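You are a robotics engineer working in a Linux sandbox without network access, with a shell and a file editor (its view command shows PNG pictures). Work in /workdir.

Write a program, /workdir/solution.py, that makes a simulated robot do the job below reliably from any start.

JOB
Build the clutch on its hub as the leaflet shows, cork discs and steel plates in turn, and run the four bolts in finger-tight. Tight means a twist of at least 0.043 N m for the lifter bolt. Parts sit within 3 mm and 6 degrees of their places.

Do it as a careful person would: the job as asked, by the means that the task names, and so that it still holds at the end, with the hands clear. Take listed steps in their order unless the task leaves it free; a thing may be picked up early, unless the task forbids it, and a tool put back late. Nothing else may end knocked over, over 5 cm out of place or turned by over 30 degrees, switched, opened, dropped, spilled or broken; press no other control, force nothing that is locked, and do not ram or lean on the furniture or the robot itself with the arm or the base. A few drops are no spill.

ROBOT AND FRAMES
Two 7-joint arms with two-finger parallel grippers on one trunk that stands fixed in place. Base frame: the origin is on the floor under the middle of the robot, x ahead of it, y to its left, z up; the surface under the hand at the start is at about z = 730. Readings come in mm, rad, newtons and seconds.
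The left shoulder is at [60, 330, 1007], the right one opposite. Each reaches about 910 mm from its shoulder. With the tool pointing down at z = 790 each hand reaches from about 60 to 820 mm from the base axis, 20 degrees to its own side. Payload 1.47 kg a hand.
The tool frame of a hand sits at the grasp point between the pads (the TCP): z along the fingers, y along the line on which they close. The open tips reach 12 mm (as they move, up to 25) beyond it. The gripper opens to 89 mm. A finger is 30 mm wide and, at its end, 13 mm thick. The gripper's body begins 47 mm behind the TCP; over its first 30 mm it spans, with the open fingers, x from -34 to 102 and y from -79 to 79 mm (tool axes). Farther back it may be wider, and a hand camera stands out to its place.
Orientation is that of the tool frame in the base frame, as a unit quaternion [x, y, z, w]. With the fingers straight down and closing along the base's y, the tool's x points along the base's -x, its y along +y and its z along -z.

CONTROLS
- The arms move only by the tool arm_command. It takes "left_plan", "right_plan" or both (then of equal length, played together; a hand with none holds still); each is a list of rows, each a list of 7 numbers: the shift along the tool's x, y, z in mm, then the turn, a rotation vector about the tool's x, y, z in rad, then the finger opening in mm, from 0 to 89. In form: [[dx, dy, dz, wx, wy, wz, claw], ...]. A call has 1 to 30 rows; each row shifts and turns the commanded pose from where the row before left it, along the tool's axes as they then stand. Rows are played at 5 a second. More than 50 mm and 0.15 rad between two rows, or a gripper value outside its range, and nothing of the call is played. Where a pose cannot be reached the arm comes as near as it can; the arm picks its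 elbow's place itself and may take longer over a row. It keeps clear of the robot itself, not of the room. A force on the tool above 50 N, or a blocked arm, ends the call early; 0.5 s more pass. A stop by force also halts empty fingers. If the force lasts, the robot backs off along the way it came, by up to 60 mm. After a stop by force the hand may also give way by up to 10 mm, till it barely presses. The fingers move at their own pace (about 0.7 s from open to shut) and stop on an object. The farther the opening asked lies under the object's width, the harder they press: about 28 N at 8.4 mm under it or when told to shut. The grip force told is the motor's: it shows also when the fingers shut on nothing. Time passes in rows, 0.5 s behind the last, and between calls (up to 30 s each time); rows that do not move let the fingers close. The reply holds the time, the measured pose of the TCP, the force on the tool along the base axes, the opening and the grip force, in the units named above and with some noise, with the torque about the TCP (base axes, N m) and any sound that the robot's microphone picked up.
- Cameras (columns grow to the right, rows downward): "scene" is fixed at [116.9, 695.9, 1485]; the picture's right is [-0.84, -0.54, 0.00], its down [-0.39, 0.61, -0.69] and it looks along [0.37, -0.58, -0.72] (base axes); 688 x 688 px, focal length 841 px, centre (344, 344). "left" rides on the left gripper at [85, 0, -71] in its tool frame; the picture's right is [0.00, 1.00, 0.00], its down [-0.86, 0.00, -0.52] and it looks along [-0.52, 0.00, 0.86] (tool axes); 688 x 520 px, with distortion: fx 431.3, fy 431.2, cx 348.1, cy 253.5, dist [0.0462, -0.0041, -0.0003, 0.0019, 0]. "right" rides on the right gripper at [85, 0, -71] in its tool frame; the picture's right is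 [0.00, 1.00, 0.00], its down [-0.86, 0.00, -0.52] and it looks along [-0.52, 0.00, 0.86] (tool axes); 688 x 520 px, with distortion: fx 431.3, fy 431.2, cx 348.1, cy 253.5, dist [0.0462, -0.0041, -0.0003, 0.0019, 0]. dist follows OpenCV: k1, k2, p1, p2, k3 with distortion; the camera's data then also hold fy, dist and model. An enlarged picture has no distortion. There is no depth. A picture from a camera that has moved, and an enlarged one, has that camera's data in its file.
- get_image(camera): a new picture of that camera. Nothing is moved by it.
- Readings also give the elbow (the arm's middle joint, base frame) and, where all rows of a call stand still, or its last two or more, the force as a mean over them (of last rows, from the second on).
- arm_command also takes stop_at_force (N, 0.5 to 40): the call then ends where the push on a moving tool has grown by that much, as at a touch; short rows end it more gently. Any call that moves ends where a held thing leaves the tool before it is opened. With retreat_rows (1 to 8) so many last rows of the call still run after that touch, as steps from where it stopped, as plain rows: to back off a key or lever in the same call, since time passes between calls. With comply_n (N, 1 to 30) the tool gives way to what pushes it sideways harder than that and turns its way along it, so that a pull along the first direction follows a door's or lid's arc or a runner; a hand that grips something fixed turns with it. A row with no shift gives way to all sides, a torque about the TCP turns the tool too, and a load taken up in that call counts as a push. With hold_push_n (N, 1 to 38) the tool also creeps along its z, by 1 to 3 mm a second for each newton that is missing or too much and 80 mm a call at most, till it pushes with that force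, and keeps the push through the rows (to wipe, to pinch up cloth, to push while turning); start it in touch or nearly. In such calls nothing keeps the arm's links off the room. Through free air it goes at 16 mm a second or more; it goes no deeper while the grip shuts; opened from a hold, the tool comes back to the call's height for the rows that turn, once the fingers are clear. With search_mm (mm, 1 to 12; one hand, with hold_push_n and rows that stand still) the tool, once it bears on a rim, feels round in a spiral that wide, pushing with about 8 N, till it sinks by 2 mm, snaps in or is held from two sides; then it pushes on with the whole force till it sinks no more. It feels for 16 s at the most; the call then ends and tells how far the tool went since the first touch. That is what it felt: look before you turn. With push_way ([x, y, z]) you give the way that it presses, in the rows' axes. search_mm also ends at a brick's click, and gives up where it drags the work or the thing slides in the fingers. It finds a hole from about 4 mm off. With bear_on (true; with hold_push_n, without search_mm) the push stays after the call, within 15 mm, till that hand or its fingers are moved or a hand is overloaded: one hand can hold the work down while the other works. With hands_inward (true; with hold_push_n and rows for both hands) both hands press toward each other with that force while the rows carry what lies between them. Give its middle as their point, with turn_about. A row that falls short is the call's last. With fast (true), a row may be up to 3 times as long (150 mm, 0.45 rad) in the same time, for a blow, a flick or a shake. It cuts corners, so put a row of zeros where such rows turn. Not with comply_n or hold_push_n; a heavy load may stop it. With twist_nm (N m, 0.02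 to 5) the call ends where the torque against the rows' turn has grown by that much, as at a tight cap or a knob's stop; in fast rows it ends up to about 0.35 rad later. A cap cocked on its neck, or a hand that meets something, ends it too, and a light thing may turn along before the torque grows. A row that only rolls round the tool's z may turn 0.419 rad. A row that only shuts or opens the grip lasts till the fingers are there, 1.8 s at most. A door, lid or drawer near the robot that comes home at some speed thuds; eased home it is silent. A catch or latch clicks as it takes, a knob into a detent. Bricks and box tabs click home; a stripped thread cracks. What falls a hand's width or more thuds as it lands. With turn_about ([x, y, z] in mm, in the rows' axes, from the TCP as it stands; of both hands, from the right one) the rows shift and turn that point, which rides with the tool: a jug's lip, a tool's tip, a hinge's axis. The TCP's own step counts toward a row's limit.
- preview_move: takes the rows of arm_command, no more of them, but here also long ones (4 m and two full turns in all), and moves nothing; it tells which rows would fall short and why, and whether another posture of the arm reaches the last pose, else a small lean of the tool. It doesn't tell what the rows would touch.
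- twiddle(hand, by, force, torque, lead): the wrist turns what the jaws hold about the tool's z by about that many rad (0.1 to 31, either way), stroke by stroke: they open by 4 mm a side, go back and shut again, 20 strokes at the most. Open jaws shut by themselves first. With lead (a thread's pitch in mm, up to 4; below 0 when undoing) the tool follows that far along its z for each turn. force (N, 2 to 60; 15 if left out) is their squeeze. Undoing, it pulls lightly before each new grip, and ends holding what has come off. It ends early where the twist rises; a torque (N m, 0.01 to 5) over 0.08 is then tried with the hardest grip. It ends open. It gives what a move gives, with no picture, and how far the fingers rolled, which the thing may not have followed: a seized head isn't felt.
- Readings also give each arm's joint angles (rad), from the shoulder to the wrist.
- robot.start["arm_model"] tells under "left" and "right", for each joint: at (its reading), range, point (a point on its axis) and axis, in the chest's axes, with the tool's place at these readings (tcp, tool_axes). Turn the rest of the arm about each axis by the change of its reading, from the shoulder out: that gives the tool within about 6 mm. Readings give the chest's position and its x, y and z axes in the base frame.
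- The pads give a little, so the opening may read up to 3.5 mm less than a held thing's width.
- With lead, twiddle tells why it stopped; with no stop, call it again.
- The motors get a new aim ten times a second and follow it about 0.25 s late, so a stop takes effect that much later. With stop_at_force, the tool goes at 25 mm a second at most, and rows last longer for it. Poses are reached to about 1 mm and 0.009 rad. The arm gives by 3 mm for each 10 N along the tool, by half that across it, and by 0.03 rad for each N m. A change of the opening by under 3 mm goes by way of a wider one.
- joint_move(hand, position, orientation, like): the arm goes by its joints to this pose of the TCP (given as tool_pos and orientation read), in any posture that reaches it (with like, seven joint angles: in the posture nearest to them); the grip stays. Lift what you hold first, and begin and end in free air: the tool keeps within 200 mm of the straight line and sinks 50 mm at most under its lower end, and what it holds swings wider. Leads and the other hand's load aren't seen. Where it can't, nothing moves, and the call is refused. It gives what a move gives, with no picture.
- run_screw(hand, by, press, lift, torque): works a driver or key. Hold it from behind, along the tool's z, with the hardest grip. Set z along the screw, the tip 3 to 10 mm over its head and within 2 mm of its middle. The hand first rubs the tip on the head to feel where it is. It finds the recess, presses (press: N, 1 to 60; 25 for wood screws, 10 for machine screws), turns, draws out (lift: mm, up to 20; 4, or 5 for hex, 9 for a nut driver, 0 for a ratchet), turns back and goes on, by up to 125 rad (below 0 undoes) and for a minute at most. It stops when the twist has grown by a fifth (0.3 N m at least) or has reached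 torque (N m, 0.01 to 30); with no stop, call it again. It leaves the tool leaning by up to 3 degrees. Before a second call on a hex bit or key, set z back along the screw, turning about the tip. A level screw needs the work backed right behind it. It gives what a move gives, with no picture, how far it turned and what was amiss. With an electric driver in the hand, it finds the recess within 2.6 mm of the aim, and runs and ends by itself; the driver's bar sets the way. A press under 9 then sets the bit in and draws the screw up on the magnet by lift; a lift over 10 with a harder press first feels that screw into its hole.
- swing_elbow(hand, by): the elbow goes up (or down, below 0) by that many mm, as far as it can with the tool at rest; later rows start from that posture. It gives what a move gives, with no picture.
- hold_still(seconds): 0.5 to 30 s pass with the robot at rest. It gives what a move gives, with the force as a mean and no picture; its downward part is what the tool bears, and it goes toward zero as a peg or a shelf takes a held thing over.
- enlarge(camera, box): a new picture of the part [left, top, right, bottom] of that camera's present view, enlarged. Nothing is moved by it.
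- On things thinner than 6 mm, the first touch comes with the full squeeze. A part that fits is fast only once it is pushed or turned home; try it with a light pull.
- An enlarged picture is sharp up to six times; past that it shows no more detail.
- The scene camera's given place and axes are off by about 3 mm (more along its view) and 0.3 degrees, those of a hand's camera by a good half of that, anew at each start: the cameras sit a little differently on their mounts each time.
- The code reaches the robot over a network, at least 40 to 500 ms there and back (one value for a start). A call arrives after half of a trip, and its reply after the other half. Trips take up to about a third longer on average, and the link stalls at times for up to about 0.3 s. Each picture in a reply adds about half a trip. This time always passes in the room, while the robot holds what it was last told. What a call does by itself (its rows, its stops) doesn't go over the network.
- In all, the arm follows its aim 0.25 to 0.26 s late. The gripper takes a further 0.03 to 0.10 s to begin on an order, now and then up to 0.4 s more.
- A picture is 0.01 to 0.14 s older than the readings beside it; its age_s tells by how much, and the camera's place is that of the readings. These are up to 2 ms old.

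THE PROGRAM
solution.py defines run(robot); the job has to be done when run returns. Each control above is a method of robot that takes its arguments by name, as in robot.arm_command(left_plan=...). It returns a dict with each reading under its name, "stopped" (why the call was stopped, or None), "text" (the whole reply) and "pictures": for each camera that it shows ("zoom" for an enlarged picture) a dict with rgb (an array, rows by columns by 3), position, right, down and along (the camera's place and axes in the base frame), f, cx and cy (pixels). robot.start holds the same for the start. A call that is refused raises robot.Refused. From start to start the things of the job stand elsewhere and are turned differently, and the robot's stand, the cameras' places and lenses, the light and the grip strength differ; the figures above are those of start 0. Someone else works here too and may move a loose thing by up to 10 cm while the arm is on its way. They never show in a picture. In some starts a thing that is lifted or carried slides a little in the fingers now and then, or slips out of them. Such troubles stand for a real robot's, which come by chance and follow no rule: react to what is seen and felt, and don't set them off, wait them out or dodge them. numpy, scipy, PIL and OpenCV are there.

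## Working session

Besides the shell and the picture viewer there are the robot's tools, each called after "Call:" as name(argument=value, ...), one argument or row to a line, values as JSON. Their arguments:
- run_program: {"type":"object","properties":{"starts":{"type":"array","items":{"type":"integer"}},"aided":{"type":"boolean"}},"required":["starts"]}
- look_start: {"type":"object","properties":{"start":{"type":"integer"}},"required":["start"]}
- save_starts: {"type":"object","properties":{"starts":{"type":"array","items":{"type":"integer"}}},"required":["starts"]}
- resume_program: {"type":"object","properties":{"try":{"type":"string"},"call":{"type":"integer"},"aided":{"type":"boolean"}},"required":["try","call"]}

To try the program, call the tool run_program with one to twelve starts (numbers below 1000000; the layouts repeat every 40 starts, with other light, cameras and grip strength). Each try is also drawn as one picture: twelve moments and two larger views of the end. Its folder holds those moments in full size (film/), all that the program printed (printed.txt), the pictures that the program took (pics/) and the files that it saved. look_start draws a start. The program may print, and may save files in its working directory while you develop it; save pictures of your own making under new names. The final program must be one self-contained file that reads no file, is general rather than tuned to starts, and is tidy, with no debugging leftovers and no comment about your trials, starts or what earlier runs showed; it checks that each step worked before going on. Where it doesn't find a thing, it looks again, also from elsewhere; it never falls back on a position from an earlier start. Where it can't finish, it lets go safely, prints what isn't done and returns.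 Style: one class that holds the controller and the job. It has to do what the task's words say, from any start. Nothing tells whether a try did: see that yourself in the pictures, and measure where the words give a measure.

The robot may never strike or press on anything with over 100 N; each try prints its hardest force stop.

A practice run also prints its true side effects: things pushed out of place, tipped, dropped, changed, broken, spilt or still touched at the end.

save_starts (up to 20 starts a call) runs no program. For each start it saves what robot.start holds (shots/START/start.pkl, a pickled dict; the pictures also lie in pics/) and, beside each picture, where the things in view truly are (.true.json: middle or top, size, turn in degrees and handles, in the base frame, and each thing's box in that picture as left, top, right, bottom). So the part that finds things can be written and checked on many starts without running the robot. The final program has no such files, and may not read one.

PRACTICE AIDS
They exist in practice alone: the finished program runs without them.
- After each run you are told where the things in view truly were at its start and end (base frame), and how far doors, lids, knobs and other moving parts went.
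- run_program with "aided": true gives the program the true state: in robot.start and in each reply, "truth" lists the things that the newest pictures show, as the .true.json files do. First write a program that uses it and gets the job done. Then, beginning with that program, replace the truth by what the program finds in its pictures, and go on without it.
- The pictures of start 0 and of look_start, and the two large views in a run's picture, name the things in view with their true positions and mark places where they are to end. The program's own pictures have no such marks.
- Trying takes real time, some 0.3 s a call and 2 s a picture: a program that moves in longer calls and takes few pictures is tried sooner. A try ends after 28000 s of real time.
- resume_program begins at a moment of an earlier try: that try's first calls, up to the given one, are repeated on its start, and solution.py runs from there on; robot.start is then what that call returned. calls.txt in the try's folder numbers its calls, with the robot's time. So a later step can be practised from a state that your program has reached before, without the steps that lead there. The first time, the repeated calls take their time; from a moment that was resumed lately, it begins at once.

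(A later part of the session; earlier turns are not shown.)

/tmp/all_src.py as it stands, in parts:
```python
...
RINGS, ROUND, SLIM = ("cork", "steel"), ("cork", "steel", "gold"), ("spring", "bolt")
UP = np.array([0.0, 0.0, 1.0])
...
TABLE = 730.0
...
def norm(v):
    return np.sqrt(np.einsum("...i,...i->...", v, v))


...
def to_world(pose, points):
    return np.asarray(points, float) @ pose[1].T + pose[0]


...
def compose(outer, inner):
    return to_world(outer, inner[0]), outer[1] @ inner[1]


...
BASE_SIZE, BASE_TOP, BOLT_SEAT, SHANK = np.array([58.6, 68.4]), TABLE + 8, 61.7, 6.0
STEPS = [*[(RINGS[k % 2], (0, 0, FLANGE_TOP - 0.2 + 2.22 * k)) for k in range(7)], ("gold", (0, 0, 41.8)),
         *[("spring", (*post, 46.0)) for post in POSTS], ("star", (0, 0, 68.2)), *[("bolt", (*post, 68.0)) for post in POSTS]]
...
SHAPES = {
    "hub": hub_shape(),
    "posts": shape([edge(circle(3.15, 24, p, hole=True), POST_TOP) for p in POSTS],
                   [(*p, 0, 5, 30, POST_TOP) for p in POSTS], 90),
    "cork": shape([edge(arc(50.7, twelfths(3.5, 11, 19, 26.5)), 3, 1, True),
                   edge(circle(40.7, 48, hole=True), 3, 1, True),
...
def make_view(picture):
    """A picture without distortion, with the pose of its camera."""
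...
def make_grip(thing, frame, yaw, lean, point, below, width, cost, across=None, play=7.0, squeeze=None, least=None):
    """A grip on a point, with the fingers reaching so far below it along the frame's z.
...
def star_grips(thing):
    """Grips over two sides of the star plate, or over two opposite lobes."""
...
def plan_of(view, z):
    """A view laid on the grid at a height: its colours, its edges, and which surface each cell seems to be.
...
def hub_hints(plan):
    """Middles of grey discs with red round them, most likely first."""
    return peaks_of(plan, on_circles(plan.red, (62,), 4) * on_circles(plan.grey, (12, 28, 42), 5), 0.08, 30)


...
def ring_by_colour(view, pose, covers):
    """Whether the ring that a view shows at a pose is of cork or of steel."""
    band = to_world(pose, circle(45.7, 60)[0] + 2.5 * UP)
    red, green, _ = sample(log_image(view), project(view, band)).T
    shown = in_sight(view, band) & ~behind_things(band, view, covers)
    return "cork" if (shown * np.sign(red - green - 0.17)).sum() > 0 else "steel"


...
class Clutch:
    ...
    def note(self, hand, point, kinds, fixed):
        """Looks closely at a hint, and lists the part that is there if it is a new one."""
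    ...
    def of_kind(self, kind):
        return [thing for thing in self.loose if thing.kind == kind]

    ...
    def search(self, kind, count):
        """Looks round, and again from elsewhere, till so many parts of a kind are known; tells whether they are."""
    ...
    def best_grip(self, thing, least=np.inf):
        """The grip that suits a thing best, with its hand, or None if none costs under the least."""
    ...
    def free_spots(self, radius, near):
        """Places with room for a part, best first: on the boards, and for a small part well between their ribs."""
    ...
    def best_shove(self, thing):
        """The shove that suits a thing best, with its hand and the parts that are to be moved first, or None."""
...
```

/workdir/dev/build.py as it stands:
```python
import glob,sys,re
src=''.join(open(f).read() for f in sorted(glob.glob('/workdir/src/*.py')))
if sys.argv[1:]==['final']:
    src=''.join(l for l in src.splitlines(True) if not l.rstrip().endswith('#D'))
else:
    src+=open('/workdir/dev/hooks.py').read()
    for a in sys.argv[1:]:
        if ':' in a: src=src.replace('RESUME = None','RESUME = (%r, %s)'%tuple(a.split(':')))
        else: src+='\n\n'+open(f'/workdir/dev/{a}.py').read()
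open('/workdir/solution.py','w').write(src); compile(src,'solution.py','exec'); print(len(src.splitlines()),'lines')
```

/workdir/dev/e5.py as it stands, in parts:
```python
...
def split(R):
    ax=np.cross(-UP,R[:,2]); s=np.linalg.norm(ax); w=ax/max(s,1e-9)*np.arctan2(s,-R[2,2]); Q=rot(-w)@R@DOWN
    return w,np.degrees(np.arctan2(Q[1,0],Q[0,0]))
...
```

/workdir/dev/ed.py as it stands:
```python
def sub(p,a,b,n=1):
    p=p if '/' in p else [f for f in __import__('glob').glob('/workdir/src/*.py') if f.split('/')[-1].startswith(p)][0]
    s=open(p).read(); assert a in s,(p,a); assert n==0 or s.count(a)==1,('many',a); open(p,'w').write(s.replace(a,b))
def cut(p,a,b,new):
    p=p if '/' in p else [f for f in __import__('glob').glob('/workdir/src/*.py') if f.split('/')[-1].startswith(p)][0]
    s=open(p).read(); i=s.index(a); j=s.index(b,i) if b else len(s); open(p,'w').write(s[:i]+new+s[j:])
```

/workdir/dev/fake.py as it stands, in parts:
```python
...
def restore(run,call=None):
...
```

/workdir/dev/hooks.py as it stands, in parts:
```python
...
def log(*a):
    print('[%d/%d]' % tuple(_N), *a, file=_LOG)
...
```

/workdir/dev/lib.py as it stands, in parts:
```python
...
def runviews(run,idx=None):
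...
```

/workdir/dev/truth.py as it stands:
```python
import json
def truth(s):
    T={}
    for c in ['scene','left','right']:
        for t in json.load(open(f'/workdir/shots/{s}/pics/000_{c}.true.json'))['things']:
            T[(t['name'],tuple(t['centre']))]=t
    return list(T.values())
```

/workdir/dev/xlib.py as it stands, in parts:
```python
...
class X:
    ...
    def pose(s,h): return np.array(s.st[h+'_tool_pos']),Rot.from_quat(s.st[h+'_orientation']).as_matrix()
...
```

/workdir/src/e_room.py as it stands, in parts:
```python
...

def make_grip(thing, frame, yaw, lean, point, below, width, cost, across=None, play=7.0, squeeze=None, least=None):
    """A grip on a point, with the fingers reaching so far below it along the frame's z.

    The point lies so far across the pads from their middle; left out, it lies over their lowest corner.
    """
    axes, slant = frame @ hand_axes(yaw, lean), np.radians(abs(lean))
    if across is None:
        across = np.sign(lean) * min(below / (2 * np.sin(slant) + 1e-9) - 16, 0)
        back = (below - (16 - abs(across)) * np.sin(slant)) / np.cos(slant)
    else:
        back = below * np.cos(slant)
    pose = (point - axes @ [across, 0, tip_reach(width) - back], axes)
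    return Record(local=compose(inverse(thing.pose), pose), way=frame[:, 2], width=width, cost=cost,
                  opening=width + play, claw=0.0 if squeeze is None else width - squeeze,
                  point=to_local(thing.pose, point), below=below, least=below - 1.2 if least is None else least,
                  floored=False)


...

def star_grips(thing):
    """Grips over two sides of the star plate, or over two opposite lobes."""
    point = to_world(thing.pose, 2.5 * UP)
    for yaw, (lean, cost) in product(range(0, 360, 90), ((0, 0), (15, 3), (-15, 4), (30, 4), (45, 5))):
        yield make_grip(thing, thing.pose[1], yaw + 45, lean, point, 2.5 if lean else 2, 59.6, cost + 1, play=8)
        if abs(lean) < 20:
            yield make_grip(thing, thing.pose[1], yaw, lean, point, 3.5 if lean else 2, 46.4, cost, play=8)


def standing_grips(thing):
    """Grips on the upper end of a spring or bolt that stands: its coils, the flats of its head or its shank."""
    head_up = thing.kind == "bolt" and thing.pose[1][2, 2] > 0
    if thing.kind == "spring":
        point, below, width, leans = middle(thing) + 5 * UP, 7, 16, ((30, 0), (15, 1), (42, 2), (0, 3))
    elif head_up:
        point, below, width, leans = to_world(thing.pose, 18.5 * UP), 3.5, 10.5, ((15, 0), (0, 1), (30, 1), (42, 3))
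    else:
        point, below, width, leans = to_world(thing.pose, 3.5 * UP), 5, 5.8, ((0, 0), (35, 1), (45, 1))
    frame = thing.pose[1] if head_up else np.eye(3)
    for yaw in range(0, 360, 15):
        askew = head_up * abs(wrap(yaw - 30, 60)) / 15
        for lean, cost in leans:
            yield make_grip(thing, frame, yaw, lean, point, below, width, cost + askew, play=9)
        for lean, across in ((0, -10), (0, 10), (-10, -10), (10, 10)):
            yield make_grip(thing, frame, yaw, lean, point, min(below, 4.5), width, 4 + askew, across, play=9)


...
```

```bash
cd /workdir/dev; cat > census.py <<'EOF'
from fake import *
import truth,re,time,io,contextlib
H=pickle.load(open('hubs.pkl','rb')); H={k:v[:2] for k,v in H.items()}
for run in sorted(glob.glob('/workdir/runs/05[5-8]_*')+glob.glob('/workdir/runs/06*')):
    s=int(run.split('start')[1])%40
    for L in open(run+'/log.txt'):
        m=re.search(r'\] hub hub \[([^\]]*)\]',L)
        if m: H[s]=np.array(m[1].split(),float)[:2]; break
c=restore('064_start147',676)
for s in range(int(sys.argv[1]),40,2):
    T=truth.truth(s)
    if s not in H:
        S=pickle.load(open(f'/workdir/shots/{s}/start.pkl','rb')); v=make_view(S['pictures']['scene'])
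        with contextlib.redirect_stdout(io.StringIO()): hs=hub_hints(plan_of(v,BASE_TOP+15))
        hs=[p for p in hs if -250<p[1]<60]
        if not hs: print(s,'no hub'); continue
        H[s]=hs[0][:2]
    h=H[s]; c.hub.pose=(np.r_[h,BASE_TOP],np.eye(3)); c.leaflet=np.zeros((0,4)); c.bench_edge=h[1]-460; c.ground[:]=TABLE
    c.built=[Record(kind=k,pose=compose(c.hub.pose,(np.array(p,float),np.eye(3)))) for k,p in STEPS[:8]]; c.tried=[]
    for t in T:
        d=np.array(t['centre'][:2])-h
        k=t['name'].split()[0]; k={'blue':'spring','lifter':'bolt'}.get(k,k)
        if k in SLIM and norm(d)<66:
            th=Record(kind=k,pose=(np.array(t['centre'],float)-UP*SHAPES[k].height/2,np.eye(3)),failures=0); c.loose=[th]; t0=time.time()
            g=c.best_grip(th); sh=None if g else c.best_shove(th)
            print(s,h.round(),k,d.round(),'r%d tilt %d'%(norm(d),t['tilt']),g.note[1:5] if g else sh.note[1:2]+sh.note[5:11] if sh else 'NOTHING','%.0fs'%(time.time()-t0))
EOF
(timeout 560 python3 -u census.py 0 > /tmp/c0.txt 2>&1 &); timeout 560 python3 -u census.py 1 > /tmp/c1.txt 2>&1; sleep 20; cat /tmp/c0.txt /tmp/c1.txt | sort -n | cut -c1-200
```

```text
1 [529. -25.] spring [-19.  40.] r44 tilt 0 ('right', 'way', array([0.87, 0.5 , 0.  ]), np.float64(50.0), 'slope 38', 'bite 8', 'cost 2.8') 4s
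6 [530. -24.] bolt [-24. -61.] r65 tilt 0 ('right', 'bolt', 'cost 5.4 room 5.6', 'final') 1s
7 [479. -76.] spring [21. 48.] r52 tilt 0 ('left', 'way', array([ 0.64, -0.77,  0.  ]), np.float64(78.0), 'slope 38', 'bite 10', 'cost 5.4') 10s
8 [ 379. -125.] bolt [63.  3.] r62 tilt 34 ('right', 'bolt', 'cost 5.0 room 4.2', 'final') 1s
9 [430. -25.] bolt [-54.  -5.] r54 tilt 0 ('left', 'way', array([-0., -1.,  0.]), np.float64(38.0), 'slope 38', 'bite 8', 'cost 2.7') 6s
9 [430. -25.] spring [-22.  39.] r44 tilt 0 ('right', 'way', array([0.87, 0.5 , 0.  ]), np.float64(50.0), 'slope 38', 'bite 8', 'cost 2.8') 4s
9 [430. -25.] spring [17. 36.] r39 tilt 0 ('left', 'way', array([ 0.94, -0.34,  0.  ]), np.float64(54.0), 'slope 27', 'bite 8', 'cost 5.2') 7s
10 [380. -75.] spring [-45. -11.] r46 tilt 0 ('right', 'way', array([-0.34, -0.94,  0.  ]), np.float64(38.0), 'slope 27', 'bite 8', 'cost 5.7') 10s
10 [380. -75.] spring [13. 38.] r40 tilt 0 ('right', 'way', array([ 0.94, -0.34,  0.  ]), np.float64(58.0), 'slope 32', 'bite 8', 'cost 5.1') 8s
11 [380. -75.] spring [ 2. 37.] r36 tilt 0 ('left', 'way', array([ 0.98, -0.17,  0.  ]), np.float64(66.0), 'slope 23', 'bite 10', 'cost 7.7') 11s
12 [ 480. -174.] bolt [28. 39.] r48 tilt 0 ('left', 'way', array([ 0.77, -0.64,  0.  ]), np.float64(50.0), 'slope 38', 'bite 10', 'cost 4.3') 9s
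13 [ 431. -126.] spring [-14. -34.] r36 tilt 0 ('right', 'way', array([-0.94,  0.34,  0.  ]), np.float64(58.0), 'slope 27', 'bite 6', 'cost 9.8') 17s
14 [ 430. -125.] spring [-43.  41.] r59 tilt 0 ('right', 'way', array([0.64, 0.77, 0.  ]), np.float64(34.0), 'slope 45', 'bite 10', 'cost 1.9') 3s
16 [329. -25.] spring [-43.  14.] r45 tilt 0 ('left', 'way', array([-0.34,  0.94,  0.  ]), np.float64(34.0), 'slope 23', 'bite 8', 'cost 5.7') 10s
17 [379. -74.] spring [-4. 41.] r41 tilt 0 ('right', 'way', array([0.87, 0.5 , 0.  ]), np.float64(46.0), 'slope 27', 'bite 8', 'cost 3.3') 7s
20 [ 331. -125.] bolt [ 36. -52.] r63 tilt 0 ('right', 'bolt', 'cost 6.1 room 3.0', 'final') 2s
21 [530. -24.] spring [-34. -20.] r38 tilt 0 ('left', 'way', array([ 0.77, -0.64,  0.  ]), np.float64(70.0), 'slope 27', 'bite 6', 'cost 5.4') 8s
24 [430. -25.] spring [-33. -39.] r51 tilt 0 ('left', 'way', array([ 0.87, -0.5 ,  0.  ]), np.float64(58.0), 'slope 38', 'bite 10', 'cost 3.1') 7s
27 [580. -74.] spring [  4. -58.] r57 tilt 0 ('right', 'way', array([ 0.87, -0.5 ,  0.  ]), np.float64(22.0), 'slope 38', 'bite 10', 'cost 3.7') 9s
28 [529. -24.] bolt [-42.   1.] r41 tilt 0 ('left', 'way', array([-0.17,  0.98,  0.  ]), np.float64(46.0), 'slope 32', 'bite 8', 'cost 3.8') 7s
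31 [ 430. -124.] spring [-31.  26.] r40 tilt 0 ('left', 'way', array([0.77, 0.64, 0.  ]), np.float64(62.0), 'slope 27', 'bite 10', 'cost 3.9') 5s
31 [ 430. -124.] spring [41. 31.] r51 tilt 0 ('right', 'way', array([ 0.87, -0.5 ,  0.  ]), np.float64(30.0), 'slope 38', 'bite 10', 'cost 3.5') 6s
34 [431. -28.] spring [-30. -30.] r42 tilt 0 ('left', 'way', array([ 0.5 , -0.87,  0.  ]), np.float64(42.0), 'slope 32', 'bite 8', 'cost 2.9') 5s
38 [324. -25.] bolt [-38. -13.] r40 tilt 0 NOTHING 39s
39 [376. -76.] bolt [ 8. 43.] r43 tilt 0 ('right', 'way', array([ 0.94, -0.34,  0.  ]), np.float64(62.0), 'slope 38', 'bite 8', 'cost 4.8') 8s
```

```bash
cd /workdir/dev; timeout 300 python3 -u - <<'EOF'
from ed import *
sub('e_room','play=7.0, squeeze=None, least=None','play=7.0, squeeze=9.0, least=None')
sub('e_room','claw=0.0 if squeeze is None else width - squeeze,','claw=width - squeeze,')
cut('e_room','def star_grips','def standing_grips','''def star_grips(thing):
    """Grips over two sides of the star plate or over two opposite lobes, reaching past it where they can."""
    point = to_world(thing.pose, 2.5 * UP)
    ways = [(0, 46.4, 0, 0), *((45, 59.6, lean, cost) for lean, cost in ((0, 1), (15, 4), (-15, 5), (30, 5), (45, 6)))]
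    for yaw, (aside, width, lean, cost), (below, rank) in product(range(0, 360, 90), ways, ((4.2, 0), (2.6, 1))):
        yield make_grip(thing, thing.pose[1], yaw + aside, lean, point, below, width, cost + rank, play=8, least=1.7)


''')
EOF
cd ..; grep -h -A6 "grip .* star" runs/064_start*/log.txt | grep "grip \|close in\|shut\|load sc" | cut -c1-170 | head -70
```

```text
[739/362] grip left star cost 0.0 room 46.1 final at [453.88 155.04 746.74] tilt 0 below 2.0 width 46.4 clash -2.8 z [-0.  0. -1.]
[745/364]   close in [-0.44 -0.07  0.55] depth 1.5 of 2.0 aside 0.1 push 0.3
[746/364]   shut 36.0 24.7 [-0.7, -0.4, 3.6]
[754/368] grip left star cost 0.0 room 47.3 final at [455.26 158.43 747.89] tilt 0 below 2.0 width 46.4 clash -4.2 z [ 0. -0. -1.]
[760/370]   close in [ 0.9  -1.05  0.52] depth 1.5 of 2.0 aside 0.9 push -1.5
[761/370]   shut 24.9 24.8 [1.1, -1.2, 7.6]
[768/373] grip left star cost 1.0 room 49.8 final at [453.39 158.19 747.17] tilt 0 below 2.0 width 59.6 clash -10.9 z [-0. -0. -1.]
[773/375]   close in [-0.03  0.48  0.32] depth 1.7 of 2.0 aside 0.3 push -0.1
[774/375]   shut 24.9 25.0 [-1.1, 1.7, 11.7]
[800/384] grip left star cost 0.0 room 39.2 final at [458.88 142.64 745.06] tilt 1 below 2.0 width 46.4 clash -0.9 z [-0.   -0.02 -1.  ]
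[809/388] grip left star cost 1.0 room 42.8 final at [458.6  142.83 744.15] tilt 2 below 2.0 width 59.6 clash -6.8 z [ 0.   -0.03 -1.  ]
[818/392] grip left star cost 1.0 room 44.6 final at [458.25 142.55 743.85] tilt 2 below 2.0 width 59.6 clash -6.4 z [ 0.01 -0.03 -1.  ]
[831/398] grip left star cost 0.0 room 30.4 final at [461.03 144.53 744.52] tilt 11 below 2.0 width 46.4 clash -2.9 z [ 0.02  0.19 -0.98]
[836/400]   close in [-0.56 -0.94 -0.33] depth 2.1 of 2.0 aside 0.8 push 1.0
[837/400]   shut 0.0 20.6 [0.5, 1.0, -0.5]
[843/402] grip left star cost 3.0 room 36.2 final at [465.28 136.18 746.  ] tilt 13 below 3.5 width 46.4 clash -4.8 z [ 0.08 -0.03 -1.  ]
[849/404]   close in [-0.16  0.35  0.85] depth 2.7 of 3.5 aside 0.1 push 0.7
[850/404]   shut 0.1 18.8 [-0.2, -1.6, 10.4]
[862/411] grip left star cost 0.0 room 27.2 final at [477.99 126.27 741.75] tilt 10 below 2.0 width 46.4 clash -2.6 z [ 0.01  0.18 -0.98]
[868/413]   close in [ 0.57 -0.38 -0.46] depth 2.4 of 2.0 aside 0.6 push 0.3
[869/413]   shut 33.8 0.0 [-0.5, -0.1, 0.4]
[887/426] grip left star cost 4.4 room 36.8 final at [472.67 136.84 739.68] tilt 3 below 2.5 width 59.6 clash -2.5 z [ 0.1   0.27 -0.96]
[892/428]   close in [-0.1  -0.12 -0.56] depth 3.1 of 2.5 aside 0.0 push 0.8
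[893/428]   shut 24.9 24.8 [0.5, 0.0, 12.3]
[899/430] grip left star cost 0.0 room 24.5 final at [478.86 135.75 739.48] tilt 0 below 2.0 width 46.4 clash -2.5 z [-0.   -0.01 -1.  ]
[905/432]   close in [-0.39  0.45  0.65] depth 1.4 of 2.0 aside 0.2 push -0.3
[906/432]   shut 24.7 25.0 [-2.0, -0.2, 9.0]
[913/435] grip left star cost 4.5 room 40.4 final at [475.54 133.69 739.94] tilt 0 below 2.5 width 59.6 clash -3.4 z [-0.13 -0.23 -0.96]
[919/437]   close in [-0.14 -1.16 -0.49] depth 3.0 of 2.5 aside 0.4 push -0.7
[920/437]   shut 58.8 24.7 [0.0, 0.8, 0.0]
[922/438]   load sc 0.81 slid [-0.38  0.82 -0.11 -1.43 -2.55  0.53] opening 58.8 25.0
[498/240] grip right star cost 1.8 room 3.3 final at [ 495.37 -107.5   737.45] tilt 10 below 2.0 width 59.6 clash -3.3 z [-0.    0.18 -0.98]
[504/242]   close in [ 0.34 -0.09 -0.6 ] depth 2.6 of 2.0 aside 0.4 push 0.2
[505/242]   shut 59.0 28.1 [-0.1, -0.5, -0.1]
[507/243]   load sc 0.79 slid [ 0.3   0.37 -0.09 -0.51  0.37 -0.01] opening 59.0 27.3
[422/209] grip left star cost 0.1 room 36.9 final at [412.29 183.   742.36] tilt 12 below 2.0 width 46.4 clash -1.2 z [-0.   -0.21 -0.98]
[428/211]   close in [-0.2  -0.41  0.49] depth 1.6 of 2.0 aside 0.2 push 0.5
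[429/211]   shut 47.2 27.8 [0.5, -0.3, -0.5]
[431/212]   load sc 0.75 slid [ 0.51 -0.19 -0.19  0.19  0.02 -0.16] opening 47.2 27.8
[300/172] grip right star cost 3.5 room 1.1 final at [ 568.82 -276.51  746.02] tilt 3 below 2.0 width 46.4 clash -7.4 z [ 0.03  0.04 -1.  ]
[306/174]   close in [0.21 0.13 0.3 ] depth 1.7 of 2.0 aside 0.2 push -1.6
[307/174]   shut 46.6 27.4 [0.0, -0.5, 0.3]
[309/175]   load sc 0.75 slid [-0.1  -0.27  0.01  0.43 -0.21  0.06] opening 46.6 27.9
[534/259] grip right star cost 1.0 room 39.3 final at [ 511.4  -328.57  736.74] tilt 0 below 2.0 width 59.6 clash -0.4 z [-0.   -0.01 -1.  ]
[539/261]   close in [ 0.57  0.21 -0.16] depth 2.2 of 2.0 aside 0.6 push -0.6
[540/261]   shut 58.9 27.7 [-0.1, -0.4, 0.1]
[542/262]   load sc 0.85 slid [ 0.11 -0.63 -0.14  0.31  0.08  0.01] opening 58.9 28.3
[721/341] grip right star cost 4.9 room 13.9 final at [ 575.63 -469.45  740.06] tilt 12 below 3.5 width 46.4 clash -1.9 z [ 0.04 -0.05 -1.  ]
[731/344] grip right star cost 5.4 room 6.2 final at [ 574.93 -470.13  739.93] tilt 11 below 2.5 width 59.6 clash -1.3 z [-0.15 -0.02 -0.99]
[745/347] grip right star cost 6.7 room 17.5 final at [ 574.83 -469.57  739.53] tilt 11 below 2.5 width 59.6 clash -0.7 z [-0.4  -0.44 -0.81]
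[752/349]   close in [1.28 1.04 0.76] depth 2.0 of 2.5 aside 0.4 push 0.4
[753/349]   shut 58.9 28.1 [-0.8, -0.1, 1.7]
[755/350]   load sc 0.79 slid [ 0.1  -0.39  0.02  0.2  -0.08  0.06] opening 58.9 27.6
[518/259] grip left star cost 2.8 room 26.6 final at [430.13   9.16 736.27] tilt 0 below 2.0 width 46.4 clash 0.6 z [-0.   -0.01 -1.  ]
[523/261]   close in [-0.25  0.82 -0.2 ] depth 2.2 of 2.0 aside 0.0 push 0.4
[524/261]   shut 46.8 27.4 [-0.4, -0.5, -0.5]
[526/262]   load sc 0.78 slid [ 0.39 -0.11 -0.18 -0.11  0.17 -0.18] opening 46.8 27.9
[120/84] grip left star cost 6.8 room 2.5 final at [ 284.2  -270.24  739.33] tilt 14 below 3.5 width 46.4 clash -0.4 z [ 0.11 -0.1  -0.99]
[127/86]   close in [ 0.27 -0.37  0.38] depth 3.1 of 3.5 aside 0.4 push 0.2
[128/86]   shut 0.0 21.9 [-1.8, -0.6, 6.2]
[258/136] grip right star cost 5.9 room 9.2 final at [ 289.19 -276.08  736.08] tilt 9 below 2.5 width 59.6 clash -0.8 z [-0.1  -0.05 -0.99]
[264/138]   close in [-0.46  0.11  0.  ] depth 2.4 of 2.5 aside 0.2 push 0.0
[265/138]   shut 58.9 27.8 [-0.7, 0.2, 0.0]
[267/139]   load sc 0.77 slid [-0.17 -0.2   0.38 -0.18 -0.19 -0.41] opening 58.9 28.1
[634/309] grip right star cost 6.6 room 1.8 final at [ 511.03 -121.68  735.26] tilt 7 below 3.5 width 46.4 clash -0.9 z [-0.37 -0.08 -0.93]
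[640/311]   close in [-0.18  0.11 -0.17] depth 3.7 of 3.5 aside 0.2 push 0.3
[641/311]   shut 38.6 21.0 [0.8, 1.0, 4.4]
[652/317] grip right star cost 5.4 room 0.3 final at [ 509.52 -120.75  736.81] tilt 9 below 2.0 width 59.6 clash -1.2 z [-0.16 -0.   -0.99]
[657/319]   close in [2.02 0.38 3.61] depth -1.9 of 2.0 aside 1.0 push 4.9
[666/325] grip right star cost 9.3 room 2.9 final at [ 508.87 -120.96  736.49] tilt 10 below 3.5 width 46.4 clash -1.9 z [-0.41 -0.08 -0.91]
```

```bash
cd /workdir; python3 dev/build.py; cd dev; timeout 200 python3 -u - <<'EOF'
from fake import *
c=restore('064_start121',738)
th=c.of_kind('star')[0]; g=c.best_grip(th); print(g.note)
c=restore('064_start147',562)
th=c.of_kind('spring')[0]; print(c.best_shove(th).note)
print(next(c.free_spots(8,c.hub.pose[0])))
v=runviews('064_start122',[96])[96]
print(ring_by_colour(v,(np.array([530.45,-25.45,766.05]),np.eye(3)),[Record(kind='hub',pose=(np.array([530.3,-25.2,739.3]),np.eye(3)))]))
v=runviews('064_start122',[128])[128]
print(ring_by_colour(v,(np.array([529.33,-25.03,770.58]),np.eye(3)),[Record(kind='hub',pose=(np.array([530.3,-25.2,739.3]),np.eye(3)))]))
EOF
```

```text
2206 lines
('grip', 'left', 'star', 'cost 0.0 room 43.7', 'final', 'at', array([452.78, 154.37, 746.72]), 'tilt 0 below 4.2 width 46.4 clash -0.5', 'z', array([-0.  ,  0.01, -1.  ]))
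('SHOVE', 'right', 'spring [ 620.62 -103.84  737.04] tilt 0.6 yaw 0.6 sc 0.78', 'rel', array([ 40.96, -29.15,  10.04]), 'way', array([0.87, 0.5 , 0.  ]), np.float64(30.0), 'slope 38', 'bite 10', 'cost 3.5', 'blockers', [])
[580. 122.]
cork
steel
```

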